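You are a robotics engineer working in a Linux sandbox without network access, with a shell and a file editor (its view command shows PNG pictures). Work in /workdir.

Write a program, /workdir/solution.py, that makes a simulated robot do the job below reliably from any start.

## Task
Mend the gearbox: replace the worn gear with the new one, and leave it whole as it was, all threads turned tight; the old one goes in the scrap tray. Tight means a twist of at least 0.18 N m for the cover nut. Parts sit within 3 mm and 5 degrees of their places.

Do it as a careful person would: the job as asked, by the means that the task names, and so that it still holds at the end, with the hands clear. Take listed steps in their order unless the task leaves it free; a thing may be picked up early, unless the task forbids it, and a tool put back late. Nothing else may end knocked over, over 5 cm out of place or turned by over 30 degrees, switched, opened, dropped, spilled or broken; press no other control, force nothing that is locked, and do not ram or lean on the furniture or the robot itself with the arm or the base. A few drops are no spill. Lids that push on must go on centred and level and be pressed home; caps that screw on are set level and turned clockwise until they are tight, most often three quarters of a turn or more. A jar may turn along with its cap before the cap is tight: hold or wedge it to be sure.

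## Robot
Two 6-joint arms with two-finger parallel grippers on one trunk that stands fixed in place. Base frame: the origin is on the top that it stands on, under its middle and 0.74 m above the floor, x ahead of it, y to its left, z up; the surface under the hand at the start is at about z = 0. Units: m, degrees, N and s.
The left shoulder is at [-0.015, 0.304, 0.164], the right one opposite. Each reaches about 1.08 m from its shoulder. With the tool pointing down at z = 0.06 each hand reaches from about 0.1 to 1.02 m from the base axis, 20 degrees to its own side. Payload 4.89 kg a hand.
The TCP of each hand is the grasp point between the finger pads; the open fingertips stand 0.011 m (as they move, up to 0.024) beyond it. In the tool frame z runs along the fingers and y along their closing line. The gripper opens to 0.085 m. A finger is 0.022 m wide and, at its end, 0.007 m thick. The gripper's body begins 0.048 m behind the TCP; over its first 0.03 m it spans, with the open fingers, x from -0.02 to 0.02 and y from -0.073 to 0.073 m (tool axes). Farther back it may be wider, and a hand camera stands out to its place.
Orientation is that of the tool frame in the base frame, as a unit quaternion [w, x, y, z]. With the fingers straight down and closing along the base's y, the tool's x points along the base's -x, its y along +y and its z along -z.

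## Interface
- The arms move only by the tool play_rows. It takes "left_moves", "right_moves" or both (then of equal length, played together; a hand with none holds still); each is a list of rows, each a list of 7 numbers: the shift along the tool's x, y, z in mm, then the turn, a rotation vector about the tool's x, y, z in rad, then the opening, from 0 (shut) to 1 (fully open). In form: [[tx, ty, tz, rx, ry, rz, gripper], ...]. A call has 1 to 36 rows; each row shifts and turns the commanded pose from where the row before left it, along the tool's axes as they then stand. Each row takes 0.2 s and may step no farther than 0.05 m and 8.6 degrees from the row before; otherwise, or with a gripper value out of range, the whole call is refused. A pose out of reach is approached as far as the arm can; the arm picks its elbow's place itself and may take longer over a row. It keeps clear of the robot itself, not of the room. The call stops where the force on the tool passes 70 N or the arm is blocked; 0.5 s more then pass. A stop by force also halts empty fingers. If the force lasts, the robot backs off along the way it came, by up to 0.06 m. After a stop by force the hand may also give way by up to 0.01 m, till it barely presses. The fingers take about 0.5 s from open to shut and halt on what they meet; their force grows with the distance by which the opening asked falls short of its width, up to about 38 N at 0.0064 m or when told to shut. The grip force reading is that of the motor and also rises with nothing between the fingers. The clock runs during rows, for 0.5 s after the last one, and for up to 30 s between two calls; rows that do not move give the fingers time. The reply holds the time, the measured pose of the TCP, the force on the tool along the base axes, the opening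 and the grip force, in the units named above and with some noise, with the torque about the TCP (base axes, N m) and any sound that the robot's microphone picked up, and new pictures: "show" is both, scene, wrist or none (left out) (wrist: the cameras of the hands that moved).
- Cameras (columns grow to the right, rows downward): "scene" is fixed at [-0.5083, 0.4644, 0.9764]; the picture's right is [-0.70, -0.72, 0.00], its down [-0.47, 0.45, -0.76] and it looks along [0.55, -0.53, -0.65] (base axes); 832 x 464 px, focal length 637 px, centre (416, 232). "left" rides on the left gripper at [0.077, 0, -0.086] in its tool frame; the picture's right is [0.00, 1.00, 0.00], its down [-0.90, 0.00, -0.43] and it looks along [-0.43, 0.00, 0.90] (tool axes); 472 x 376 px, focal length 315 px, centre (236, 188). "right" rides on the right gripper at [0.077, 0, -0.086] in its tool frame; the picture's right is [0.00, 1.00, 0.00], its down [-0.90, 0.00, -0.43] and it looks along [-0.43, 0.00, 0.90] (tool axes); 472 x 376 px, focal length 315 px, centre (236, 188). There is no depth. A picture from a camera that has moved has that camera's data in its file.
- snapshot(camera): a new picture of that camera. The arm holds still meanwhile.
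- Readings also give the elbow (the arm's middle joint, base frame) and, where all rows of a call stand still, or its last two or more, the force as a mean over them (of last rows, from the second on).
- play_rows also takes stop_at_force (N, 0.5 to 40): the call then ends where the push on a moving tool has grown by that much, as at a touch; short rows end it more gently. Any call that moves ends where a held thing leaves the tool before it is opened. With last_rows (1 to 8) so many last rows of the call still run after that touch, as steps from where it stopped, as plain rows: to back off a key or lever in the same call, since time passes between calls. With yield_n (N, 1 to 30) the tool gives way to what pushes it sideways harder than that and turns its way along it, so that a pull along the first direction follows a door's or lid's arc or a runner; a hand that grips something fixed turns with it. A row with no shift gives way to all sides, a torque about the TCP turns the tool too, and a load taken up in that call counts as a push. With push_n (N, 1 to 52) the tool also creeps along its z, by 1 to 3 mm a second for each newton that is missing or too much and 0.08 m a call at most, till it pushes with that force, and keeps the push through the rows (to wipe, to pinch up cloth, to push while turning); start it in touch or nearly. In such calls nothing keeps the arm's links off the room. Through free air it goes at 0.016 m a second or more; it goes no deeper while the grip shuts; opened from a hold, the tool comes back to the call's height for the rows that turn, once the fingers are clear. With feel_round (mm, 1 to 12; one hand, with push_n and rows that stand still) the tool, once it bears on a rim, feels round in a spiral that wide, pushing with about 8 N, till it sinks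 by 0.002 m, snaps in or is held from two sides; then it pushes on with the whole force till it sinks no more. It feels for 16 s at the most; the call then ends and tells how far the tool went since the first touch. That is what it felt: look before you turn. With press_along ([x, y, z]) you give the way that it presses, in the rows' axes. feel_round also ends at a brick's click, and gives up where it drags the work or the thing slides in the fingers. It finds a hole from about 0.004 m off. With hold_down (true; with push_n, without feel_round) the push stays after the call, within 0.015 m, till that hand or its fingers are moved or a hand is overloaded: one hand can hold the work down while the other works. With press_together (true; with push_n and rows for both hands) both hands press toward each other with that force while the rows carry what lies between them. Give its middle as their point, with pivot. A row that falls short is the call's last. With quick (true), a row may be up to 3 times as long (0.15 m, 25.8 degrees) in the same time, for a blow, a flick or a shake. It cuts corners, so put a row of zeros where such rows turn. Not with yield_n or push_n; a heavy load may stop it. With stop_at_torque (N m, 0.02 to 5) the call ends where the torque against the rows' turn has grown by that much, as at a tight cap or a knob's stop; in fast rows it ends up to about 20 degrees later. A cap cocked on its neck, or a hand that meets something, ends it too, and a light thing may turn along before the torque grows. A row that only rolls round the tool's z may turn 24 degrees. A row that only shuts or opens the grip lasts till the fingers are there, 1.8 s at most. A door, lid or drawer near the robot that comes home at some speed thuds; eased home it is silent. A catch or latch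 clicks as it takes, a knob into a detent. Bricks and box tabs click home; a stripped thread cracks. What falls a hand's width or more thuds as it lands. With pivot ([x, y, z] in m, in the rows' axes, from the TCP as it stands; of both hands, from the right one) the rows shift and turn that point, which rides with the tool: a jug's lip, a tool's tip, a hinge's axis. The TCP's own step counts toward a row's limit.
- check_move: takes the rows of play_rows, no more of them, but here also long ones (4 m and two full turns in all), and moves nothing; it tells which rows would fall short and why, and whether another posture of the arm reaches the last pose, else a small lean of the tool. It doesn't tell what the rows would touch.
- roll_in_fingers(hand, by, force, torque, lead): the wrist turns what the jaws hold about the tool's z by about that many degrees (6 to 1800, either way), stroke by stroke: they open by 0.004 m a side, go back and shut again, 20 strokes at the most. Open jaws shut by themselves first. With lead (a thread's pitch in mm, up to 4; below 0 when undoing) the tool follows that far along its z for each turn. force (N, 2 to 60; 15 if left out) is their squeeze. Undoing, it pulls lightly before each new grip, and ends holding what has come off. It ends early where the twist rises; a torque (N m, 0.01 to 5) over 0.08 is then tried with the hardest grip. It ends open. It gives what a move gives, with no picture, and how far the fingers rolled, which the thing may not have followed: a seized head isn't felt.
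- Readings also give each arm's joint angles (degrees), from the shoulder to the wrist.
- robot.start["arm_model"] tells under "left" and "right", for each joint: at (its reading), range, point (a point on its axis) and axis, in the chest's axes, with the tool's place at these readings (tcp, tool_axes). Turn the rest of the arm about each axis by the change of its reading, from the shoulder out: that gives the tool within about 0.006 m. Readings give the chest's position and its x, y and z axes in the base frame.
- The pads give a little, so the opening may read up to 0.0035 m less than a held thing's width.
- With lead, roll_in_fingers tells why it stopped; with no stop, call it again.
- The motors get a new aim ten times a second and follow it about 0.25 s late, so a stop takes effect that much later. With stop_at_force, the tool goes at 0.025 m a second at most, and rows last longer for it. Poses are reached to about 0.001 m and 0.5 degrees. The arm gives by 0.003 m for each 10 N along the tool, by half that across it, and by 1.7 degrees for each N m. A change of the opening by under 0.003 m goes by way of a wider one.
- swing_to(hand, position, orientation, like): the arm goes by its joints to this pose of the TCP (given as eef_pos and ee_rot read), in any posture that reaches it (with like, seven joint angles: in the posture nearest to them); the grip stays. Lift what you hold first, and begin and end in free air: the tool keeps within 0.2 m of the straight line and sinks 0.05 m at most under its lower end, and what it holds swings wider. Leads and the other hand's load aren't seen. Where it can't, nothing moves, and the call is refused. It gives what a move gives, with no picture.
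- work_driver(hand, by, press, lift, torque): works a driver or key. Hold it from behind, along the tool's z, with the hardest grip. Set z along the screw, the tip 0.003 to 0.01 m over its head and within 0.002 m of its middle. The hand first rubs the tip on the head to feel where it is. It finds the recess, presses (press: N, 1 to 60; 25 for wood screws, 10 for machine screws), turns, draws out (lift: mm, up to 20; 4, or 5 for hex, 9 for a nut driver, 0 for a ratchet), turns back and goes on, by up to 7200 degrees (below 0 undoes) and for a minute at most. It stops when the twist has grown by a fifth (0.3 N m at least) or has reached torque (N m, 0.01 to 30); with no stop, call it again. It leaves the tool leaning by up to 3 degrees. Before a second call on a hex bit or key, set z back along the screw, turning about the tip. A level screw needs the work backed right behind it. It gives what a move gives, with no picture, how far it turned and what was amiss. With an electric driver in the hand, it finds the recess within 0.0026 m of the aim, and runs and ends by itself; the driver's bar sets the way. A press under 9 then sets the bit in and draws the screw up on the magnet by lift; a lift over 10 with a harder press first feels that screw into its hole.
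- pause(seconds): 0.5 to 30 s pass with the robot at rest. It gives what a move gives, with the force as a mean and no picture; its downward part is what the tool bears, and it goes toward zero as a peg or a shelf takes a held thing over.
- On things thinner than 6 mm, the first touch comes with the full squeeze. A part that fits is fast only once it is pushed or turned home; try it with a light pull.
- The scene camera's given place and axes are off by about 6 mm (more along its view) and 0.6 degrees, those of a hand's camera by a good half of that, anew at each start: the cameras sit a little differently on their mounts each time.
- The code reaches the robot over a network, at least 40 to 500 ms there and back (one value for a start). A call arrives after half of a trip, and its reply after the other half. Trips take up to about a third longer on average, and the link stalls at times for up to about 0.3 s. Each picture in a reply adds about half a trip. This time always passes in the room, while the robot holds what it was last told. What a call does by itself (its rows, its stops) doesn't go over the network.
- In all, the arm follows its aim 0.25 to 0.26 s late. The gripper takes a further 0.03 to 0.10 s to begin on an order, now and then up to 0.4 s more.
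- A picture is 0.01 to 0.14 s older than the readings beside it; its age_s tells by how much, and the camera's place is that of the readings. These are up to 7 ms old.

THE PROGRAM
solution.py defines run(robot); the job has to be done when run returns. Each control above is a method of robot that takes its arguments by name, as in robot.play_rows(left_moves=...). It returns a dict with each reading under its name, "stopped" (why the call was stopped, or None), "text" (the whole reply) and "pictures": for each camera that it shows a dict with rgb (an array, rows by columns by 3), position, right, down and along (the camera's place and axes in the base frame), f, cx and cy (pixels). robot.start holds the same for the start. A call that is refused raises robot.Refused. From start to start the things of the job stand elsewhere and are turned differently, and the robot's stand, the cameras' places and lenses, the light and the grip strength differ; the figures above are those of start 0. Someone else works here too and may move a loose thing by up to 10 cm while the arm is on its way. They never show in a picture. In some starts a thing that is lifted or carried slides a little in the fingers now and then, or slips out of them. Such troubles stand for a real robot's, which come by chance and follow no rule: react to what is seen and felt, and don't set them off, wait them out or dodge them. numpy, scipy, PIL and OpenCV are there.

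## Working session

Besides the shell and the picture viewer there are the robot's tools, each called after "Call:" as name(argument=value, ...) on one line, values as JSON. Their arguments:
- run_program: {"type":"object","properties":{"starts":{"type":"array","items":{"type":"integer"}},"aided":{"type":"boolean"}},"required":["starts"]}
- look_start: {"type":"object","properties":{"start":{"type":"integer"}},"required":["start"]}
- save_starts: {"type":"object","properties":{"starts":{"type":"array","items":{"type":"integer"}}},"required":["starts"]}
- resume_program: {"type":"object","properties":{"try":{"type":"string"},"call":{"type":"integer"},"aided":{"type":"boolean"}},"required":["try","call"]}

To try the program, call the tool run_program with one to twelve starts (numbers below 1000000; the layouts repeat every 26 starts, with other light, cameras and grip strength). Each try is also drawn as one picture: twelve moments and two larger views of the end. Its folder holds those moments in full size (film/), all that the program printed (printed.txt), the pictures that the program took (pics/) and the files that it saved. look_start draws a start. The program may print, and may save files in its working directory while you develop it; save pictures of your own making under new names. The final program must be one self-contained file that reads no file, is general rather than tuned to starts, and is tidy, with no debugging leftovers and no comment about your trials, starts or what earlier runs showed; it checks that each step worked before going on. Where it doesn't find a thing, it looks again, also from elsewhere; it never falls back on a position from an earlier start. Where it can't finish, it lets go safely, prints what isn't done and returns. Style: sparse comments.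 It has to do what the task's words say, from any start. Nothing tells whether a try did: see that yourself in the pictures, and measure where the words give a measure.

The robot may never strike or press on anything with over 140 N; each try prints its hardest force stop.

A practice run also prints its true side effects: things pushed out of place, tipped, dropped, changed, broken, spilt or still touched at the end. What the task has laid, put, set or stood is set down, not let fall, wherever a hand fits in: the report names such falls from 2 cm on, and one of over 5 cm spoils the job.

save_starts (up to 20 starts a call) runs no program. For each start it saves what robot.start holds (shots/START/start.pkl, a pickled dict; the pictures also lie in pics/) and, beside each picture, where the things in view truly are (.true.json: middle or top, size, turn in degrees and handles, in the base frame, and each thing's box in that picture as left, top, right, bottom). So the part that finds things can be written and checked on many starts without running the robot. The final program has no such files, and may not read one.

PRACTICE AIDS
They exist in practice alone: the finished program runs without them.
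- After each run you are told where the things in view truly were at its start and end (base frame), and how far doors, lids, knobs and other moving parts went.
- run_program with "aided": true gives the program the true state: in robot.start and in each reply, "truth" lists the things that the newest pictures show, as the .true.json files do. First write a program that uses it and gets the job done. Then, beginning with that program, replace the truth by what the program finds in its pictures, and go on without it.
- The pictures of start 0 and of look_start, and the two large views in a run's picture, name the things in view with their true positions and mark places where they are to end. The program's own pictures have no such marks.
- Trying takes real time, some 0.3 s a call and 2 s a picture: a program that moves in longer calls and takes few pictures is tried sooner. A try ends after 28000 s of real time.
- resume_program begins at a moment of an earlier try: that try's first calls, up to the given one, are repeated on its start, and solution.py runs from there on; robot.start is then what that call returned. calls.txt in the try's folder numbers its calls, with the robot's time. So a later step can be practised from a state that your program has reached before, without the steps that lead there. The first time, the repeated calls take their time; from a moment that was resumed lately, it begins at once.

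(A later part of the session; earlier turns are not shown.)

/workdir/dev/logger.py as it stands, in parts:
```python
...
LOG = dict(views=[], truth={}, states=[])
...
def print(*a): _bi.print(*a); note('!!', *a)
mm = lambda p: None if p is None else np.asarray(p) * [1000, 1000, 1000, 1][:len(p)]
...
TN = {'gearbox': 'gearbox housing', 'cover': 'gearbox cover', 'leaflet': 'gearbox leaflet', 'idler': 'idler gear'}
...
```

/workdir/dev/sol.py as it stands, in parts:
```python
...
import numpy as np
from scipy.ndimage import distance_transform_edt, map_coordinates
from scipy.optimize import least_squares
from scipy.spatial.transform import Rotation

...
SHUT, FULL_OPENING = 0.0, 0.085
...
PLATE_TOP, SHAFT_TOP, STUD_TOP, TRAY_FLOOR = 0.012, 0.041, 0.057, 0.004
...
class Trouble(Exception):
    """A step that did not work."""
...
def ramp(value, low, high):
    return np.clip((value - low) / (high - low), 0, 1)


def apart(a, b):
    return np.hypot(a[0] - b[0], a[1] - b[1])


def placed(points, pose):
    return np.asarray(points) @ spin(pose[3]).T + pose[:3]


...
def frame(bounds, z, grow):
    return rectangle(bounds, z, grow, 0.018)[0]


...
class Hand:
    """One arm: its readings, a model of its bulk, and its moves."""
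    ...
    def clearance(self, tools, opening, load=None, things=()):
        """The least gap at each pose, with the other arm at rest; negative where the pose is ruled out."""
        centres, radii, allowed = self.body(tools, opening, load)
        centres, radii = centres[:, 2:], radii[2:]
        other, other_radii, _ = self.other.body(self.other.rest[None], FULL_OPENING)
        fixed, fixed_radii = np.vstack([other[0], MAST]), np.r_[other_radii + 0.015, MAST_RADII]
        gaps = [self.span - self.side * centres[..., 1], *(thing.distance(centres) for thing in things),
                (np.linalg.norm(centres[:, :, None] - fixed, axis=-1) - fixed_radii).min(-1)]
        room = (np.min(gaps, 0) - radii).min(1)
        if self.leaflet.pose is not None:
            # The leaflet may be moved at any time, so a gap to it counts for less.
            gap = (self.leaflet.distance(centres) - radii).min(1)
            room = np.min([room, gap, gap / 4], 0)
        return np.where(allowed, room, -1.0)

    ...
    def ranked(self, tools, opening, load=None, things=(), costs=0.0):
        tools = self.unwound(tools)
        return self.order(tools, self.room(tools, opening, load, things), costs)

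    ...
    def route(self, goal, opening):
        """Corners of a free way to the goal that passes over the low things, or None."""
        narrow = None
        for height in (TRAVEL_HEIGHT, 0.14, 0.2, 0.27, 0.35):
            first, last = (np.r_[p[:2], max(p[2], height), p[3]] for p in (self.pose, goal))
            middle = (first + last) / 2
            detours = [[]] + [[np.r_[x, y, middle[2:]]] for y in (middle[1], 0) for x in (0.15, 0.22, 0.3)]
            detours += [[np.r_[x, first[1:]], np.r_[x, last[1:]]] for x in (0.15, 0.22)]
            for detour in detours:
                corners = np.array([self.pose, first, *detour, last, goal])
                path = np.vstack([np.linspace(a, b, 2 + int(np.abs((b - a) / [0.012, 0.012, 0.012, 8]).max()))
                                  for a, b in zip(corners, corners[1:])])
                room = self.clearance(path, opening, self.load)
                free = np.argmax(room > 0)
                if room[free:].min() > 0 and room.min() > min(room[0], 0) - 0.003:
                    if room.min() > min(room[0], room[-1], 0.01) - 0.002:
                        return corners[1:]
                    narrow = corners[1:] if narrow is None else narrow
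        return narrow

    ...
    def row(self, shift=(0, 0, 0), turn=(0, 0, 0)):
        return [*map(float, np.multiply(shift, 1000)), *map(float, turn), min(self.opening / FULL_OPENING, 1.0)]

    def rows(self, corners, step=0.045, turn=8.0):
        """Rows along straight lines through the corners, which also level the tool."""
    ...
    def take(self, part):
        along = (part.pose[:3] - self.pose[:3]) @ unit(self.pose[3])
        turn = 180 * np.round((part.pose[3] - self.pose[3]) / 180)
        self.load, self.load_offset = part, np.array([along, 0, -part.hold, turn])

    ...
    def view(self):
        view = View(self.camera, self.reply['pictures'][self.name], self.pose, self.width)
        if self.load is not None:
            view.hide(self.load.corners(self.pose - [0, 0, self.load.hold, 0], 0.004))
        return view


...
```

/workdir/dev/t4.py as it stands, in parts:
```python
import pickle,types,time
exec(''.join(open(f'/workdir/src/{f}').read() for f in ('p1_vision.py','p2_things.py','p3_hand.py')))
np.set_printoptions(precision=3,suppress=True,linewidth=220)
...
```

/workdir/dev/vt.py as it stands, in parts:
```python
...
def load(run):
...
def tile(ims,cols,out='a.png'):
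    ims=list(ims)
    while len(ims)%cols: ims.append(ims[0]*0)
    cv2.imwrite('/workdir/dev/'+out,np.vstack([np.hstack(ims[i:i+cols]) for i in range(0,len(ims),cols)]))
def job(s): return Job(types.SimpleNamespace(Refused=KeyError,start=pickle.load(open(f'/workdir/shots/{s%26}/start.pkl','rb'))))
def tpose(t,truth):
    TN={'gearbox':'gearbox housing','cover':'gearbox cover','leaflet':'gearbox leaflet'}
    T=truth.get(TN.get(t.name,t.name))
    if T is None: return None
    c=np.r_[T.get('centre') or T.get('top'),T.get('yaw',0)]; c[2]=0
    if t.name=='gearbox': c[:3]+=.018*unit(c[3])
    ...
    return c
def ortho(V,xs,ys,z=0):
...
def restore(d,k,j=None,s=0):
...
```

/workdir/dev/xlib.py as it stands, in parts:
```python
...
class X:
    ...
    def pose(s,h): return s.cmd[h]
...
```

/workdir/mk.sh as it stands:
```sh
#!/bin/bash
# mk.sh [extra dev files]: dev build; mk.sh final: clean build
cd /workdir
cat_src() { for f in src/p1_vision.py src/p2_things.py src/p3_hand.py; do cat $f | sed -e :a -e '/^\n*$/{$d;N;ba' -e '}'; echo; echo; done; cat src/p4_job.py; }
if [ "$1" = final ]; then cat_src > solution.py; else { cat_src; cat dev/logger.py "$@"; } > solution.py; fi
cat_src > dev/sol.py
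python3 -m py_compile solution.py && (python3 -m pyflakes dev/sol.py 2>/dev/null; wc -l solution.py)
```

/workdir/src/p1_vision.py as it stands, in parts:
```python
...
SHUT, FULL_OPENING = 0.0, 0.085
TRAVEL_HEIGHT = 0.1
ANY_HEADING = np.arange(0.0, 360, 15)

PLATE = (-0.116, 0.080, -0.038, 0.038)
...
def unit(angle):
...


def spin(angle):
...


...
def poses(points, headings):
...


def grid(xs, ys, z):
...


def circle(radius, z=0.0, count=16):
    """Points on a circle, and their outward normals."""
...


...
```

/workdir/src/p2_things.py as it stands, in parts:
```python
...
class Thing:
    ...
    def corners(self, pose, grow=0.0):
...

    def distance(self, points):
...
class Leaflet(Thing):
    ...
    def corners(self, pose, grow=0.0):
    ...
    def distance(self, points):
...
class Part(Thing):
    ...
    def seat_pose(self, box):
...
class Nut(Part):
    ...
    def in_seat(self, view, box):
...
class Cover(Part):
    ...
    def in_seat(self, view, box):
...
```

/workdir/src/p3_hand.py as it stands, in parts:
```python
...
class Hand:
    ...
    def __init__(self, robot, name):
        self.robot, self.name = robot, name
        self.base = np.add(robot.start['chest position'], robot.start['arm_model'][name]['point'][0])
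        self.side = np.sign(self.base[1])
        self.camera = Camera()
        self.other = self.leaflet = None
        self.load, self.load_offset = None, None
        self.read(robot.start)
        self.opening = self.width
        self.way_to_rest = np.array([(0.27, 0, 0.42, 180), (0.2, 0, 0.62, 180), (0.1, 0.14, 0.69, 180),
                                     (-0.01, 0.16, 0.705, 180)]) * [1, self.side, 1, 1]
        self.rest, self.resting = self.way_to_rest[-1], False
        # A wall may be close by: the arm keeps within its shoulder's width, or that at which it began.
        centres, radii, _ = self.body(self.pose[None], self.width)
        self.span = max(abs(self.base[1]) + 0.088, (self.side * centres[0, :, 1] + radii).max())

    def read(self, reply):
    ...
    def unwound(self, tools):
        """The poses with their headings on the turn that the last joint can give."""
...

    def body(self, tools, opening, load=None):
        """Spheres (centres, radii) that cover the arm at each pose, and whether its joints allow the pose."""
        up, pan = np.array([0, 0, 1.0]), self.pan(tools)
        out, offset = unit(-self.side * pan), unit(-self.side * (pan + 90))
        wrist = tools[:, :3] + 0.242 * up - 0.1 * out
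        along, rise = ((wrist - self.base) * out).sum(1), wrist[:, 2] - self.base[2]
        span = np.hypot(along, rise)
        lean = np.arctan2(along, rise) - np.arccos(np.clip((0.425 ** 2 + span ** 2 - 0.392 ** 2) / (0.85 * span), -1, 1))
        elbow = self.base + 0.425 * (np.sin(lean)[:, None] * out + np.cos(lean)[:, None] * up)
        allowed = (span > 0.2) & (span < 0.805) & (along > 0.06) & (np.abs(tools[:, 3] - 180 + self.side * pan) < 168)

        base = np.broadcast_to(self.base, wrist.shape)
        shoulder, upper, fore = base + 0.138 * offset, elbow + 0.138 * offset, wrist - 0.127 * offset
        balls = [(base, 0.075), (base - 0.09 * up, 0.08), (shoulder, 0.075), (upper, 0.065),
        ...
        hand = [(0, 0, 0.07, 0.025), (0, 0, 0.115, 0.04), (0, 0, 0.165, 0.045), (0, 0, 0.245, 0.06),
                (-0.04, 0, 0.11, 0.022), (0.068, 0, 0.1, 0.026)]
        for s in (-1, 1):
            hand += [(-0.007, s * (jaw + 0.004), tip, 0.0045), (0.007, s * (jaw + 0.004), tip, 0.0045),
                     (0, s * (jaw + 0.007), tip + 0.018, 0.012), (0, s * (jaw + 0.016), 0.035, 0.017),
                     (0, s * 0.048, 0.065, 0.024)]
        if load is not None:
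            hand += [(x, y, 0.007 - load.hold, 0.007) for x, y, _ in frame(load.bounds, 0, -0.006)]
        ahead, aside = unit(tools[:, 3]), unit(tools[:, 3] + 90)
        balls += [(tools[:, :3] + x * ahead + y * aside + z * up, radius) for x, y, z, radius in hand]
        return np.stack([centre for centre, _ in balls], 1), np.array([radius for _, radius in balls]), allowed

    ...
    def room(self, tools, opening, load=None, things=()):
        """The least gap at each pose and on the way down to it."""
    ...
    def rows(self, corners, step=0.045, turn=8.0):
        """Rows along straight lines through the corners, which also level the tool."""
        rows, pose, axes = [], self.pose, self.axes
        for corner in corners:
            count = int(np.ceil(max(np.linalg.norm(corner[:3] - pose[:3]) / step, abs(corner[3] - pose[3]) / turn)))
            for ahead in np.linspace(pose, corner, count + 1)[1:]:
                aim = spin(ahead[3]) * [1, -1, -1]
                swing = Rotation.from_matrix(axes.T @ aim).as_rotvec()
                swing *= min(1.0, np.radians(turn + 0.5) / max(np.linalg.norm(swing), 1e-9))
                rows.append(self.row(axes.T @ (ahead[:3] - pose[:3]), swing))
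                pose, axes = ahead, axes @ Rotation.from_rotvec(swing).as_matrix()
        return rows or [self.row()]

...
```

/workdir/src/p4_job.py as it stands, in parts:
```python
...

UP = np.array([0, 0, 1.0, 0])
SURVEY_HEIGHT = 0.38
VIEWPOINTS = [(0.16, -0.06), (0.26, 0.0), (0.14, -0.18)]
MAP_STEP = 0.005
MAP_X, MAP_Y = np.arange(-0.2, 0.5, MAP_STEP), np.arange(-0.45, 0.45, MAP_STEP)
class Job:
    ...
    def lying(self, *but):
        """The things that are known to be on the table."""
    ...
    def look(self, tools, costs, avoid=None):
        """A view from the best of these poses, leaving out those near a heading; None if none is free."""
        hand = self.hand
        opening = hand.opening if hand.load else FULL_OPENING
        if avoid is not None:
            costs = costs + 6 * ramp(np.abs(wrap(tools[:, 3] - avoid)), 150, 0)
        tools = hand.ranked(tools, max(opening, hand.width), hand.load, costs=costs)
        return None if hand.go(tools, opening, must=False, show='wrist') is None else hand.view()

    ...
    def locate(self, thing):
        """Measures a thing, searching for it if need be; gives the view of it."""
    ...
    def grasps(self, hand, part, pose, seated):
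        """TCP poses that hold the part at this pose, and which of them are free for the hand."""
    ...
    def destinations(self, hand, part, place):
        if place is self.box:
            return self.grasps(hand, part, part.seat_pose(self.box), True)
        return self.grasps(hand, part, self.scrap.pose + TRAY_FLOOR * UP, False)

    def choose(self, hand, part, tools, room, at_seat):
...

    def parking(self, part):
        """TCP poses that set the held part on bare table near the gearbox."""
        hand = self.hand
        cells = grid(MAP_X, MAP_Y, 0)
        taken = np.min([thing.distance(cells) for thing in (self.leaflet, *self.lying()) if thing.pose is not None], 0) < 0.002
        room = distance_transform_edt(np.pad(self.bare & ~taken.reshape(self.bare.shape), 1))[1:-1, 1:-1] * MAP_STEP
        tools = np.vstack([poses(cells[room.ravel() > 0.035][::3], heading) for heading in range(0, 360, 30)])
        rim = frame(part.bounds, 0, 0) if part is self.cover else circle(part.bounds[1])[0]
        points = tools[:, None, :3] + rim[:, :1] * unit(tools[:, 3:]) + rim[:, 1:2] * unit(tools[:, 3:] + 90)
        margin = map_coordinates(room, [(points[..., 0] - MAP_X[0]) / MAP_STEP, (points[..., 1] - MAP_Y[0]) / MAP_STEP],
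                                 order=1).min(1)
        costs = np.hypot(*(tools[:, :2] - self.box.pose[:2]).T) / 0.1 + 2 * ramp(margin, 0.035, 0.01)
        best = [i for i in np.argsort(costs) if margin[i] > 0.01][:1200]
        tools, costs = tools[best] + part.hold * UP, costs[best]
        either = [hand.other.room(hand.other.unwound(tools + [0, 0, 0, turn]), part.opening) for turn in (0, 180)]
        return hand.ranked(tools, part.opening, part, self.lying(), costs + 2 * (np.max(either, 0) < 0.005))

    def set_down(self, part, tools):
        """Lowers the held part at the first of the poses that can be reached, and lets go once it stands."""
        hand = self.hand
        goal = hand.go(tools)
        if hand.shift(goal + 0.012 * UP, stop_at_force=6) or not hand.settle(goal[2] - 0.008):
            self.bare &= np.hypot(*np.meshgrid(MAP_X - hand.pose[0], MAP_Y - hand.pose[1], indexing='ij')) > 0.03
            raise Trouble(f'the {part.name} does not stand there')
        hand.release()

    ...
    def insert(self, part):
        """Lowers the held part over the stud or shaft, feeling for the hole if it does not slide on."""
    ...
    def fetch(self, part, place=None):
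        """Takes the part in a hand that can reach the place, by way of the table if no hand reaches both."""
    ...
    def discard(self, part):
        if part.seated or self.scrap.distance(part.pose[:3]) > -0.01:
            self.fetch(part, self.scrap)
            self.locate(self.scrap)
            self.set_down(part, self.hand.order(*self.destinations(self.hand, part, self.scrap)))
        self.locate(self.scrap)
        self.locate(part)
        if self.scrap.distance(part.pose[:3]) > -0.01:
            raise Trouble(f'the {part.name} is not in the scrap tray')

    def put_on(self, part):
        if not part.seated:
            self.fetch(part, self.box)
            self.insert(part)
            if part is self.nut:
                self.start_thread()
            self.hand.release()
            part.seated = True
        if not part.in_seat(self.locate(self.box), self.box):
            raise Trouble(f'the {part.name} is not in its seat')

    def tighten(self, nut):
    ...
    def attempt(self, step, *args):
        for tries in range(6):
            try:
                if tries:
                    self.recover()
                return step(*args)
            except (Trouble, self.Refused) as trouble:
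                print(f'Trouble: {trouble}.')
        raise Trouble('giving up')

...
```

View /workdir/dev/a.png

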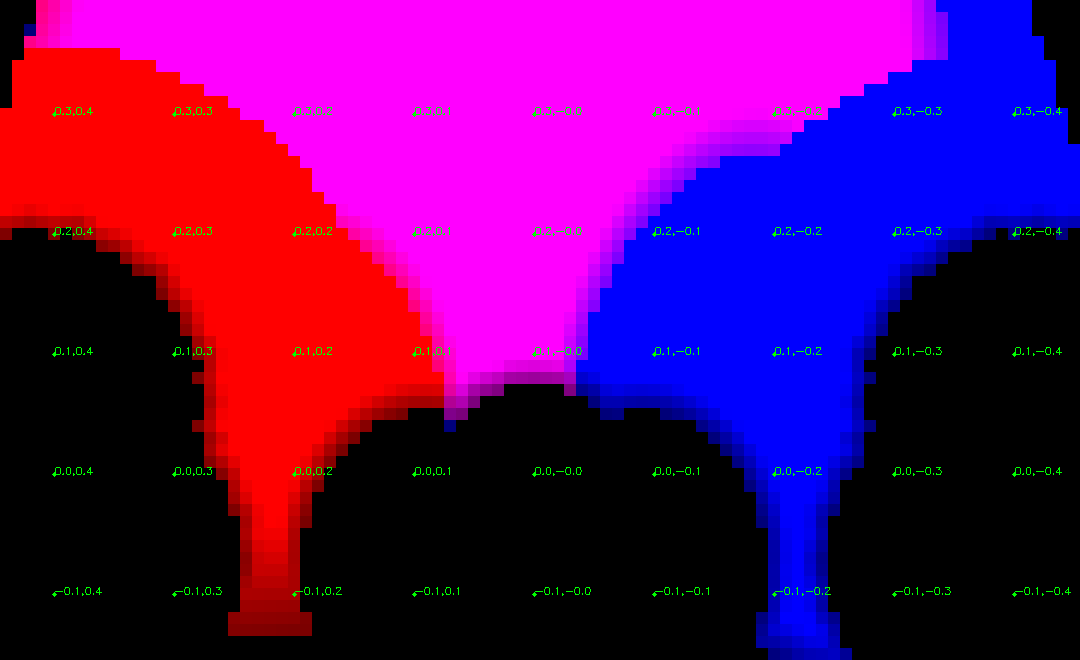

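```bash
cd /workdir; for r in runs/01[2-9]_*; do t=$(grep -h "Trouble" $r/printed.txt | sort | uniq -c | sed 's/Trouble: //;s/  */ /g' | tr '\n' ';'); c=$(tail -1 $r/printed.txt | cut -c1-30); echo "$(basename $r) $c $t"; done; for f in $(grep -l "slipped" runs/*/trace.txt); do echo $f; grep -B12 -A3 "slipped" $f | cut -c1-260 | head -40; done
```

```text
012_start20      worn gear [0.224, -0.015, 
013_start26 clock 6.8 calls 4 cpu 4 
013_start33 clock 21.4 calls 12 cpu 1 
013_start35 clock 23.3 calls 12 cpu 1 
013_start41 clock 43.9 calls 22 cpu 3 
014_start28 clock 20.6 calls 12 cpu 2 
014_start32 clock 25.7 calls 12 cpu 2 
014_start33 clock 21.6 calls 12 cpu 2 
014_start35 clock 37.0 calls 18 cpu 2 
014_start36 clock 5.4 calls 4 cpu 0 
014_start42 clock 20.8 calls 12 cpu 2 
014_start45 clock 19.0 calls 12 cpu 2 
014_start47 clock 20.5 calls 12 cpu 2 
015_start33 clock 440.9 calls 221 cpu 64  6 the gearbox is not to be found.;
015_start46 clock 205.0 calls 120 cpu 64  6 the right hand has no free way.;
016_start27 clock 450.4 calls 251 cpu 31  1 the left hand did not get there (None).; 2 the left hand did not get there (stopped in row 4 (left hand): the force on the tool passed its limit at 70 N (the readings are from after the stop); the commanded pose is now the measured one).; 1 the left hand did not get there (stopped in row 5 (left hand): the force on the tool passed its limit at 70 N (the readings are from after the stop); the commanded pose is now the measured one).; 1 the left hand did not get there (stopped in row 7 (left hand): the force on the tool passed its limit at 70 N (the readings are from after the stop); the commanded pose is now the measured one).; 1 the thread of the cover nut did not take.;
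016_start33 clock 313.4 calls 182 cpu 41  6 the right camera could not be checked.;
016_start46 clock 439.9 calls 269 cpu 29  5 the cover is out of reach.; 1 the cover slipped out of the fingers.; 1 the fingers missed the idler.; 1 the idler is not in its seat.; 1 the idler slipped out of the fingers.;
017_start27 clock 619.3 calls 327 cpu 25 
017_start33 clock 573.8 calls 346 cpu 28 
017_start46 clock 622.2 calls 375 cpu 30  1 the fingers missed the cover.;
017_start54 clock 606.3 calls 363 cpu 28  1 something is in the way of the right hand.;
018_start54 clock 622.0 calls 377 cpu 39  1 the fingers missed the idler.;
018_start58 clock 72.1 calls 33 cpu 15  1 the right camera could not be checked.; 5 the table cannot be surveyed.;
018_start62 clock 649.0 calls 405 cpu 34 
018_start67 clock 689.5 calls 351 cpu 27 
019_start31 clock 642.1 calls 397 cpu 25 
019_start58 clock 459.1 calls 264 cpu 31  1 the fingers missed the idler.; 5 the idler is out of reach.; 1 the left hand has no free way.;
019_start59 clock 644.3 calls 366 cpu 24 
019_start65 clock 589.5 calls 363 cpu 25 
019_start71 clock 849.0 calls 413 cpu 36  1 the cover does not go on.;
019_start74 clock 737.9 calls 439 cpu 34 
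019_start77 clock 676.4 calls 356 cpu 33 
runs/016_start46/trace.txt
   #215 363s r r23  [58.9 54.7 55.4] az59.7 t0.4 F [0.5, 0.4, -0.6] T 0.01 w26.5 
grasp idler
   #216 364s r r1 stop_at=6 [57.8 55.2 40.8] az59.7 t0.1 F [0.6, 0.3, -1.4] T 0.01 w26.5 
   #217 365s r r1  [57.8 54.4 39.2] az59.6 t0.1 F [-0.2, 1.2, 1.1] T 0.01 w26.5 
   #218 367s r r7 push_n=3 [57.9 54.6 32. ] az59.6 t0.1 F [-0.13, 0.11, 0.04] T 0.0 w26.5 
   #219 368s r r3 push_n=3 [57.9 54.7 31.6] az59.7 t0.0 F [-0.14, -0.67, 2.52] T -0.01 w26.5 
   #220 370s r r2  [57.9 54.9 32.2] az59.7 t0.0 F [-0.49, -1.03, 5.32] T 0.02 w15.5 
lift idler
   #221 371s r r1 stop_at=9 [57.7 53.8 40.5] az59.7 t0.0 F [0.5, 0.8, -0.1] T -0.03 w15.5 
insert idler
locate gearbox
   #223 375s r r33 show=wrist [154.2  11.1 117.5] az-46.2 t0.2 F [0.3, -0.6, -0.1] T 0.02 w0.0 stopped in row 17 (right hand): the held thing left the tool; the commanded pose is now the measured one
!! Trouble: the idler slipped out of the fingers.
recover
   #224 376s r r2  [154.2  11.1 117.5] az-46.2 t0.2 F [0.34, 0.11, -0.09] T -0.01 w26.0 
locate gearbox
--
grasp cover
   #258 428s r r1 stop_at=6 [309.4 161.2  31.8] az90.6 t0.1 F [0.9, 0.0, 0.2] T -0.05 w70.4 
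   #259 428s r r1  [310.  160.1  22.9] az90.6 t0.1 F [0.4, -0.5, -0.2] T 0.0 w70.4 
   #260 429s r r1  [308.8 160.   23.1] az90.0 t0.1 F [0.0, -0.5, -1.0] T 0.01 w70.4 
   #261 430s r r1  [310.1 161.2  23. ] az90.6 t0.6 F [0.6, 0.8, -0.6] T 0.0 w70.4 
   #262 431s r r1  [309.6 161.3  23. ] az90.6 t0.1 F [-0.3, -0.3, 0.2] T 0.04 w70.4 
   #263 432s r r2  [309.6 161.3  23.2] az90.6 t0.2 F [-0.08, 0.06, 0.32] T 0.02 w56.1 
lift cover
   #264 434s r r1 stop_at=9 [309.6 160.3  32.6] az90.6 t0.2 F [-0.5, -0.7, -1.2] T -0.02 w56.1 
insert cover
locate gearbox
   #266 436s r r16 show=wrist [300.8 112.  110.4] az111.6 t0.4 F [-0.3, 0.5, 0.6] T 0.02 w0.0 stopped in row 8 (right hand): the held thing left the tool; the commanded pose is now the measured one
!! Trouble: the cover slipped out of the fingers.
recover
   #267 437s r r2  [300.8 112.1 110.2] az111.5 t0.4 F [0.07, 0.32, -0.22] T -0.01 w70.2 
locate gearbox
```

```bash
cd /workdir; cp -r src dev/src_019; python3 - <<'E'
p='src/p3_hand.py'; s=open(p).read()
def rep(a,b):
    global s
    assert s.count(a)==1,(s.count(a),a); s=s.replace(a,b)
rep("""        self.opening = self.width
        self.way""","""        self.opening, self.lean = self.width, 0.0
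        self.way""")
rep('''    def body(self, tools, opening, load=None):
        """Spheres (centres, radii) that cover the arm at each pose, and whether its joints allow the pose."""
        up, pan = np.array([0, 0, 1.0]), self.pan(tools)
        out, offset = unit(-self.side * pan), unit(-self.side * (pan + 90))
        wrist = tools[:, :3] + 0.242 * up - 0.1 * out
''','''    def attitude(self, headings):
        """The tool's x, y and z axes; a lean tips its top away from the camera's side."""
        cos, sin, _ = unit(self.lean)
        return cos * unit(headings) + sin * UP[:3], unit(headings - 90), sin * unit(headings) - cos * UP[:3]

    def body(self, tools, opening, load=None):
        """Spheres (centres, radii) that cover the arm at each pose, and whether its joints allow the pose."""
        up, (ahead, aside, down) = UP[:3], self.attitude(tools[:, 3])
        top = tools[:, :3] - 0.242 * down
        pan = self.pan(top)
        out, offset = unit(-self.side * pan), unit(-self.side * (pan + 90))
        link = self.side * np.cross(offset, down)
        wrist = top - 0.1 * link / np.linalg.norm(link, axis=1)[:, None]
''')
rep("""        ahead, aside = unit(tools[:, 3]), unit(tools[:, 3] + 90)
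        balls += [(tools[:, :3] + x * ahead + y * aside + z * up, radius) for x, y, z, radius in hand]""",
"""        balls += [(tools[:, :3] + x * ahead + y * aside - z * down, radius) for x, y, z, radius in hand]""")
rep("aim = spin(ahead[3]) * [1, -1, -1]","aim = np.column_stack(self.attitude(ahead[3]))")
open(p,'w').write(s)
p='src/p4_job.py'; s=open(p).read()
rep("UP = np.array([0, 0, 1.0, 0])\n","")
open(p,'w').write(s)
p='src/p1_vision.py'; s=open(p).read()
rep("TRAVEL_HEIGHT = 0.1\n","TRAVEL_HEIGHT = 0.1\nUP = np.array([0, 0, 1.0, 0])\n")
open(p,'w').write(s)
E
./mk.sh; cd dev; cat > t26.py <<'E'
from vt import *
ims=[]
for s in (6,0):
  j=job(s); xs=np.arange(-.15,.4,.01); ys=np.arange(-.45,.45,.01); cells=grid(xs,ys,.028)
  print(j.hands[0].base*1000, [ (np.cross(unit(-h.side*90.),[0,0,-1])*h.side).round(2) for h in j.hands])
  for lean in (0,20,40):
    im=np.zeros((len(xs),len(ys),3),'u1')
    for k,h in enumerate(j.hands):
        h.lean=lean
        r=np.max([h.room(h.unwound(poses(cells,a)),.056) for a in range(0,360,30)],0).reshape(len(xs),len(ys))
        im[...,2*k]=np.where(r>0,120+np.clip(r/.02,0,1)*135,0)
    im=cv2.resize(im[::-1,::-1],None,fx=6,fy=6,interpolation=0)
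    for x in np.arange(-.1,.4,.1):
        for y in np.arange(-.4,.41,.1):
            p=(int((ys[-1]-y)/.01*6+3),int((xs[-1]-x)/.01*6+3)); cv2.circle(im,p,2,(0,255,0),-1); cv2.putText(im,'%.1f,%.1f'%(x,y),p,0,.3,(0,255,0))
    ims.append(im)
tile(ims,3)
E
time python3 t26.py
```

```text
1318 solution.py
[ 60.1 419.9 164. ] [array([1., 0., 0.]), array([ 1., -0., -0.])]
[ 60.  419.8 164. ] [array([1., 0., 0.]), array([ 1., -0., -0.])]
real	6m12.247s
user	4m6.513s
sys	2m5.083s
```

View /workdir/dev/a.png

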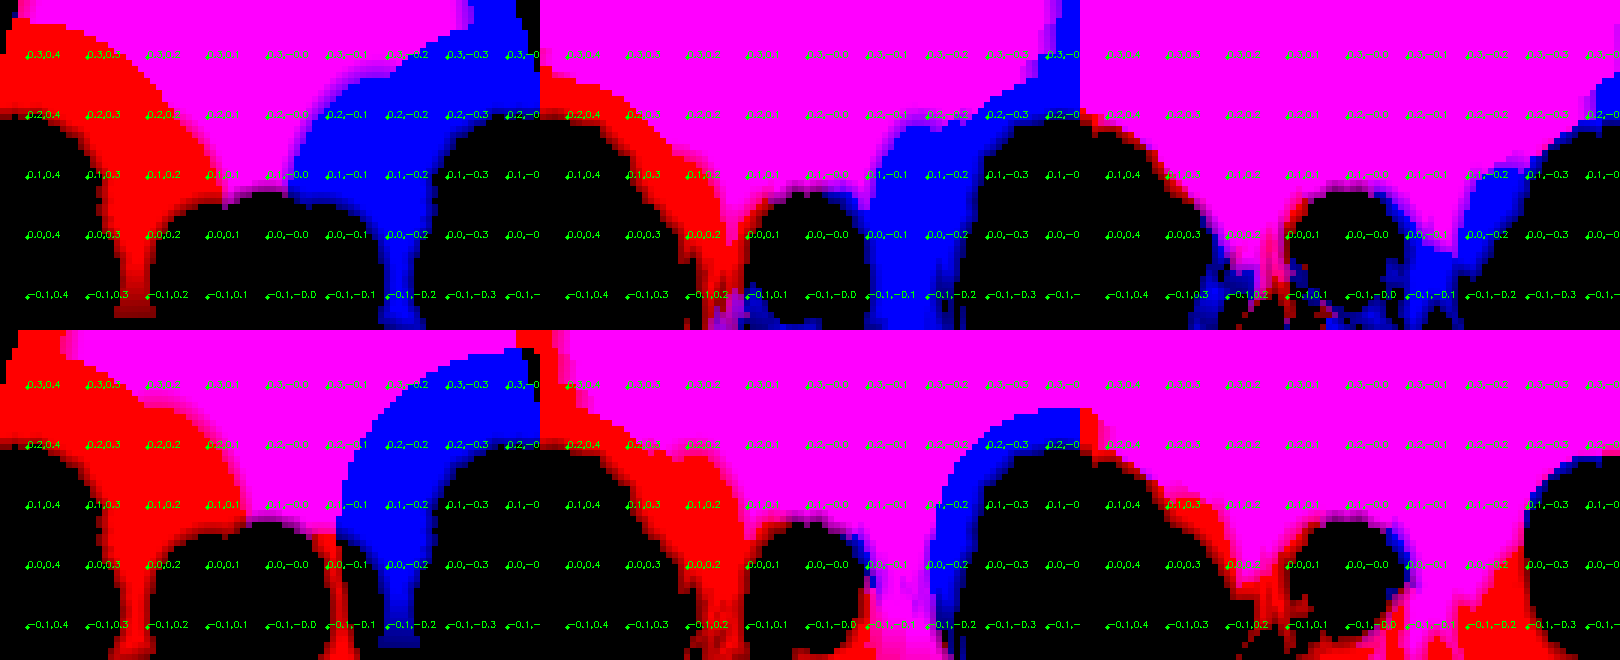

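```bash
cd /workdir; cat > dev/ed.py <<'E'
class F:
    def __init__(s,n): s.p='/workdir/src/'+{1:'p1_vision',2:'p2_things',3:'p3_hand',4:'p4_job'}[n]+'.py'; s.s=open(s.p).read()
    def rep(s,a,b):
        assert s.s.count(a)==1,(s.s.count(a),a); s.s=s.s.replace(a,b); s.save()
    def between(s,a,b,new):
        i=s.s.index(a); j=s.s.index(b,i+1); s.s=s.s[:i]+new+s.s[j:]; s.save()
    def save(s): open(s.p,'w').write(s.s)
E
python3 - <<'E'
import sys; sys.path.insert(0,'dev')
from ed import F
f=F(1)
f.rep("from scipy.ndimage import distance_transform_edt, map_coordinates","from scipy.ndimage import distance_transform_edt, map_coordinates, uniform_filter")
f.rep("from scipy.spatial.transform","from scipy.spatial.distance import cdist\nfrom scipy.spatial.transform")
f=F(3)
f.rep("(np.linalg.norm(centres[:, :, None] - fixed, axis=-1) - fixed_radii).min(-1)]","(cdist(centres.reshape(-1, 3), fixed) - fixed_radii).min(1).reshape(-1, len(radii))]")
f.rep("""            for detour in detours:
""","""            if self.load:
                # A load is turned over the table rather than over the gearbox.
                detours.insert(0, [np.r_[last[:3], first[3]] if goal[2] < 0.04 else np.r_[first[:3], last[3]]])
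            for detour in detours:
""")
f=F(4)
f.between("    def parking(","    def set_down(",'''    def awkwardness(self, points):
        """The share of the table around each point that neither hand can reach."""
        xs, ys = MAP_X[::4], MAP_Y[::4]
        rooms = [hand.clearance(hand.unwound(poses(grid(xs, ys, 0.03), heading)), 0.04)
                 for hand in self.hands for heading in (0, 90, 180, 270)]
        share = uniform_filter((np.max(rooms, 0) < 0.002).reshape(len(xs), len(ys)).astype(float), 8)
        return map_coordinates(share, (points[:, :2] - [xs[0], ys[0]]).T / (4 * MAP_STEP), order=1, mode='nearest')

    def parking(self, part):
        """TCP poses that set the held part on bare table near the gearbox."""
        hand = self.hand
        cells = grid(MAP_X, MAP_Y, 0)
        things = [thing for thing in (self.leaflet, *self.lying()) if thing.pose is not None]
        free = self.bare & (np.min([thing.distance(cells) for thing in things], 0) > 0.002).reshape(self.bare.shape)
        room = distance_transform_edt(np.pad(free, 1))[1:-1, 1:-1] * MAP_STEP
        tools = np.vstack([poses(cells[room.ravel() > 0.035][::3], heading) for heading in range(0, 360, 30)])
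        rim = frame(part.bounds, 0, 0) if part is self.cover else circle(part.bounds[1])[0]
        points = tools[:, None, :3] + rim[:, :1] * unit(tools[:, 3:]) + rim[:, 1:2] * unit(tools[:, 3:] + 90)
        cell = np.moveaxis(points[..., :2] - [MAP_X[0], MAP_Y[0]], -1, 0) / MAP_STEP
        margin = map_coordinates(room, cell, order=1).min(1)
        costs = (np.hypot(*(tools[:, :2] - self.box.pose[:2]).T) / 0.1 + 2 * ramp(margin, 0.035, 0.01)
                 + 5 * self.awkwardness(tools))
        best = [i for i in np.argsort(costs) if margin[i] > 0.01][:2000]
        tools, costs = tools[best] + part.hold * UP, costs[best]
        either = [hand.other.room(hand.other.unwound(tools + [0, 0, 0, turn]), part.opening) for turn in (0, 180)]
        return hand.ranked(tools, part.opening, part, self.lying(), costs + (np.max(either, 0) < 0.005))

''')
f.rep("""        hand = self.hand
        self.locate(self.box)
        tools, room = self.destinations""","""        hand = self.hand
        tools, room = self.destinations""")
f.rep("""            self.fetch(part, self.scrap)
            self.locate(self.scrap)
""","""            self.fetch(part, self.scrap)
""")
f.rep("""        if not part.seated:
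            self.fetch(part, self.box)""","""        if not part.seated:
            self.locate(self.box)
            self.fetch(part, self.box)""")
f.rep("""        if not part.in_seat(self.locate(self.box), self.box):
""","""        if not part.in_seat(self.locate(self.box), self.box):
            self.missing.append(part)
""")
f.rep("""        return self.grasps(hand, part, self.scrap.pose + TRAY_FLOOR * UP, False)
""","""        spots = placed(grid([0, -0.03, 0.03], [0, -0.03, 0.03], TRAY_FLOOR), self.scrap.pose)
        for spot in spots:
            tools, room = self.grasps(hand, part, np.r_[spot, 0], False)
            if room.max() > 0.004:
                break
        return tools, room
""")
E
./mk.sh; cd dev; cat > t27.py <<'E'
from vt import *
ims=[]
for run in ('019_start58','019_start59','019_start65','019_start31','019_start71','019_start74','019_start77','018_start62','018_start67'):
    d,V=load(run); j=restore(d,2)
    S=[v for v in V if v.e['tool'][2]>.3][:8]; xs=np.arange(.45,-.15,-.0015); ys=np.arange(.45,-.45,-.0015)
    im=ortho(S,xs,ys).copy(); px=lambda p:(int((.45-p[1])/.0015),int((.45-p[0])/.0015))
    h=j.hand; h.resting=False; h.pose=h.unwound(np.r_[j.box.pose[:2],.1,j.box.pose[3]][None])[0]; t0=time.time()
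    for part in (j.nut,j.cover,j.idler):
        part.pose=part.seat_pose(j.box); h.take(part); part.seated=False; h.opening=0
        T=j.parking(part); h.load=None
        if not T: print(run,part.name,'none'); continue
        part.pose=T[0]*[1,1,0,1]
        cv2.polylines(im,[np.array([px(p) for p in part.corners(part.pose)[[0,1,3,2]]])],1,(0,255,0),2)
    cv2.putText(im,run+' '+h.name,(5,15),0,.5,(0,255,0)); ims.append(im); print(run,'%.1f s'%(time.time()-t0))
tile(ims,3)
E
python3 t27.py
```

```text
1337 solution.py
019_start58 5.7 s
019_start59 4.2 s
019_start65 5.4 s
019_start31 4.4 s
019_start71 3.9 s
019_start74 3.9 s
019_start77 4.0 s
018_start62 3.9 s
018_start67 4.0 s
```

View /workdir/dev/a.png

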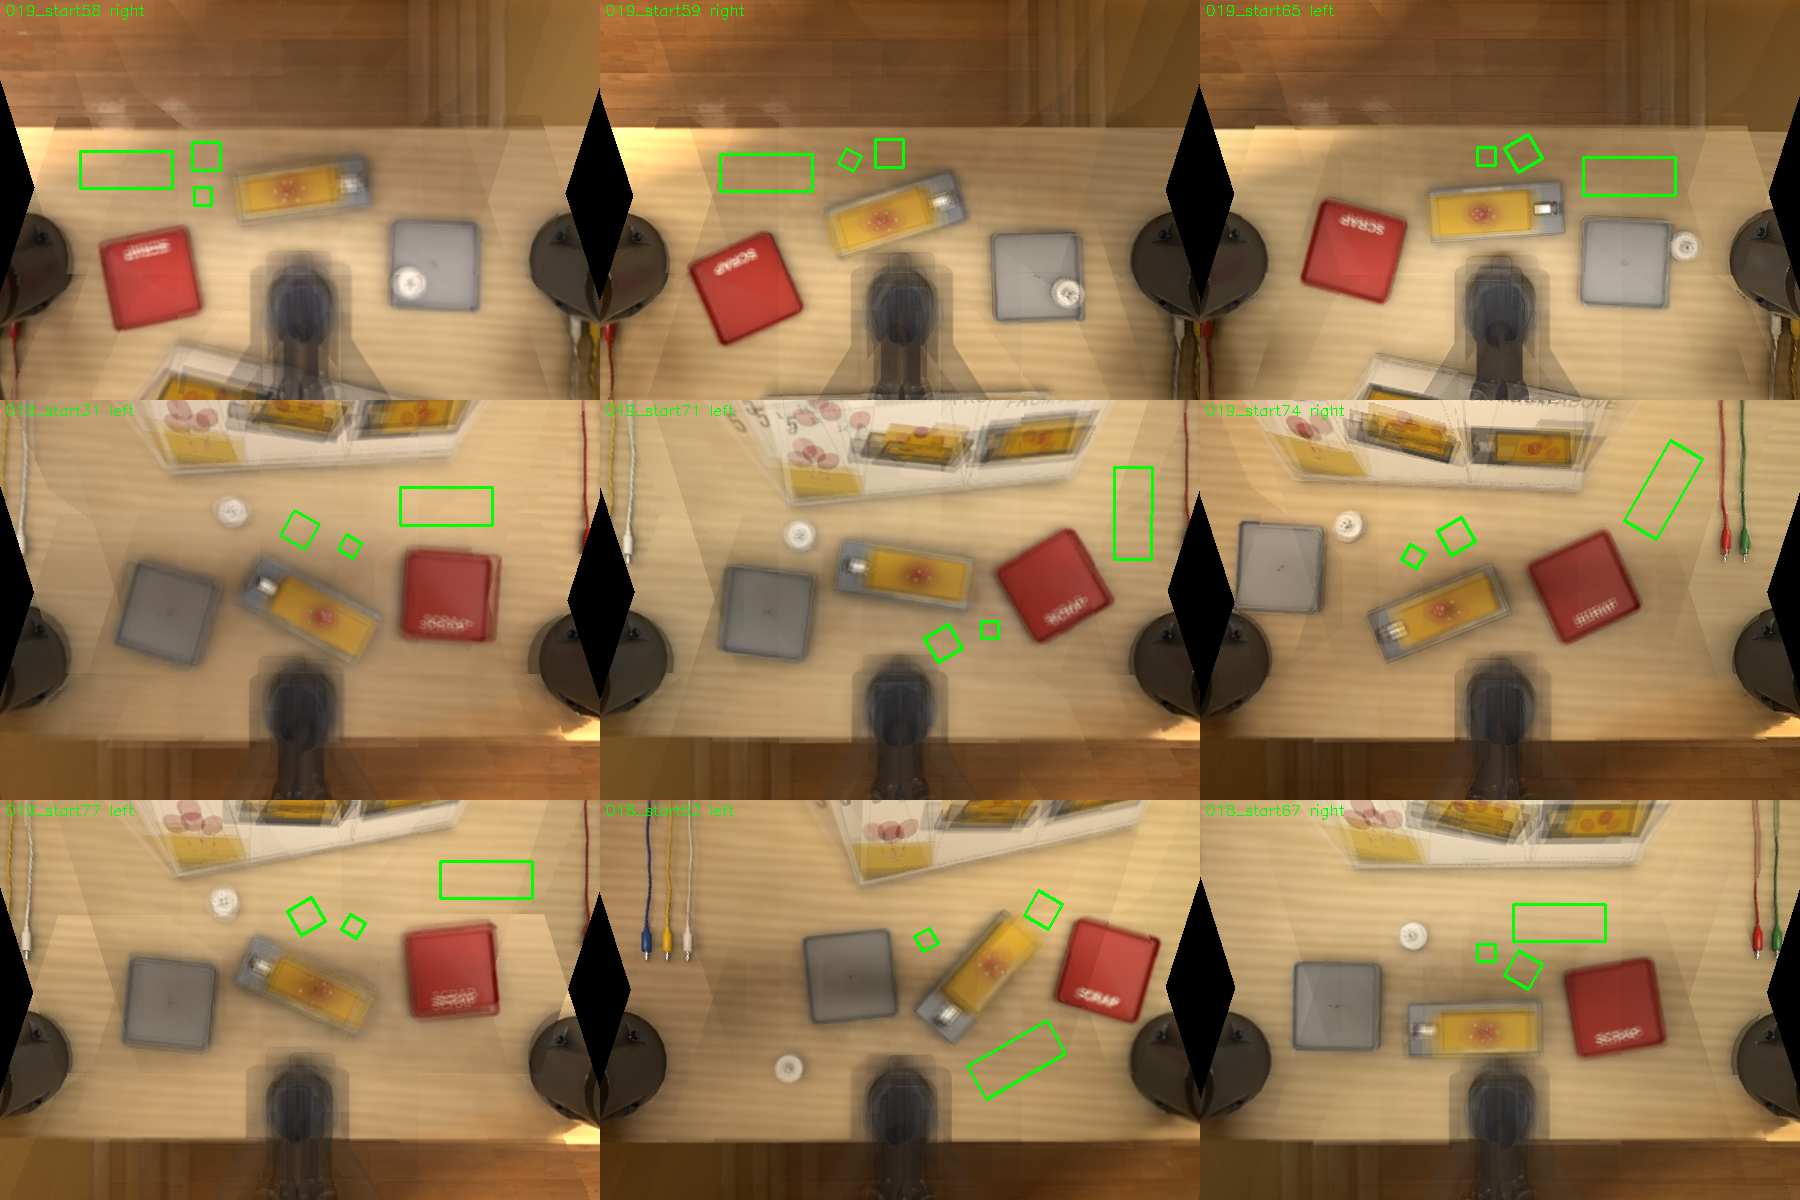

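```bash
cd /workdir; python3 - <<'E'
import sys; sys.path.insert(0,'dev')
from ed import F
f=F(1)
f.rep("distance_transform_edt, map_coordinates","distance_transform_edt, grey_closing, map_coordinates")
f=F(4)
f.rep('''"""The share of the table around each point that neither hand can reach."""''','''"""The share of each point's surroundings that is off the table or out of both hands' reach."""''')
f.rep("""        share = uniform_filter((np.max(rooms, 0) < 0.002).reshape(len(xs), len(ys)).astype(float), 8)
""","""        table = grey_closing(self.bare[::4, ::4], 9)
        share = 1 - uniform_filter(1.0 * table * (np.max(rooms, 0) > 0.002).reshape(table.shape), 7)
""")
E
cat > dev/m3.py <<'E'
# forced drops near the gearbox
_rng = np.random.default_rng()
JOB = []; DROPPED = set(); CUR = [None]
_att2 = Job.attempt
def _att3(self, step, *a):
    JOB[:] = [self]; CUR[0] = (step.__name__, *[x.name for x in a]); return _att2(self, step, *a)
Job.attempt = _att3
_go = Hand.go; _play = Hand.play; ARM = [None]
P_DROP = 0.6
def go(self, goals, *a, **k):
    if self.load and CUR[0] not in DROPPED:
        DROPPED.add(CUR[0])
        if _rng.random() < P_DROP: ARM[0] = _rng.uniform(0.004, 0.07)
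    try: return _go(self, goals, *a, **k)
    finally: ARM[0] = None
def play(self, rows, **k):
    if ARM[0] is None or len(rows) < 3: return _play(self, rows, **k)
    job, dist, part = JOB[0], ARM[0], self.load; ARM[0] = None
    seat = part.seat_pose(job.box); p, R = self.pose[:3].copy(), self.axes.copy(); out = apart(p, seat) < 0.02
    for i, r in enumerate(rows):
        q = p + R @ np.array(r[:3]) / 1000
        if (apart(q, seat) > dist) == out:
            f = np.clip((dist - apart(p, seat)) / (apart(q, seat) - apart(p, seat) + 1e-9), 0, 1); break
        p, R = q, R @ Rotation.from_rotvec(r[3:6]).as_matrix()
    else: return _play(self, rows, **k)
    _play(self, rows[:i] + [[x * f for x in r[:6]] + [0.0]])
    self.load = None; self.opening = part.width + 0.012
    _play(self, [[x * 0.15 for x in r[:6]] + [self.opening / FULL_OPENING]] * 3)
    self.opening = SHUT; _play(self, [self.row()] * 2); here = self.pose.copy()
    _play(self, self.rows([here + 0.1 * UP]) + [self.row()], show='both')
    T = LOG['truth'].get(TN.get(part.name, part.name)); B = tpose(job.box)
    rel = spin(B[3]).T @ (np.array(T['centre']) - B[:3] * [1, 1, 0])
    print('DROP', *CUR[0], 'at %.0f' % (dist * 1000), 'box frame', mm(rel), 'tilt', T['tilt'])
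    if T['tilt'] > 4 or T['centre'][2] > 0.015:
        LOG.setdefault('odd', []).append((len(LOG['views']), part.name, T, job.box.pose.copy(), [p.name for p in job.parts if p.seated]))
        c = np.r_[T['centre'][:2], 0]
        for h in job.box.pose[3] + np.array([90, 270, 0, 180]):
            tools = poses(c - 0.02 * unit(h + np.array([0, 20, -20])) + [0, 0, 0.16], h + np.array([0, 20, -20]))
            if _go(self, self.ranked(tools, FULL_OPENING), FULL_OPENING, must=False, show='wrist') is not None: self.view()
        LOG['odd'][-1] += (len(LOG['views']),)
        _go(self, [here + 0.03 * UP], SHUT)
    _play(self, self.rows([here]))
    self.load = part
    raise Trouble(f'the {part.name} slipped out of the fingers')
Hand.go, Hand.play = go, play
_search = Job.search; NS = {}
def search(self, thing):
    NS[CUR[0]] = NS.get(CUR[0], 0) + 1
    if NS[CUR[0]] > 1: raise RuntimeError('second search')
    return _search(self, thing)
Job.search = search
E
./mk.sh dev/m3.py; cd dev; python3 t27.py >/dev/null; python3 -c "
import cv2; im=cv2.imread('a.png'); cv2.imwrite('a.png',cv2.resize(im[:800],None,fx=.7,fy=.7))"
```

```text
1389 solution.py
```

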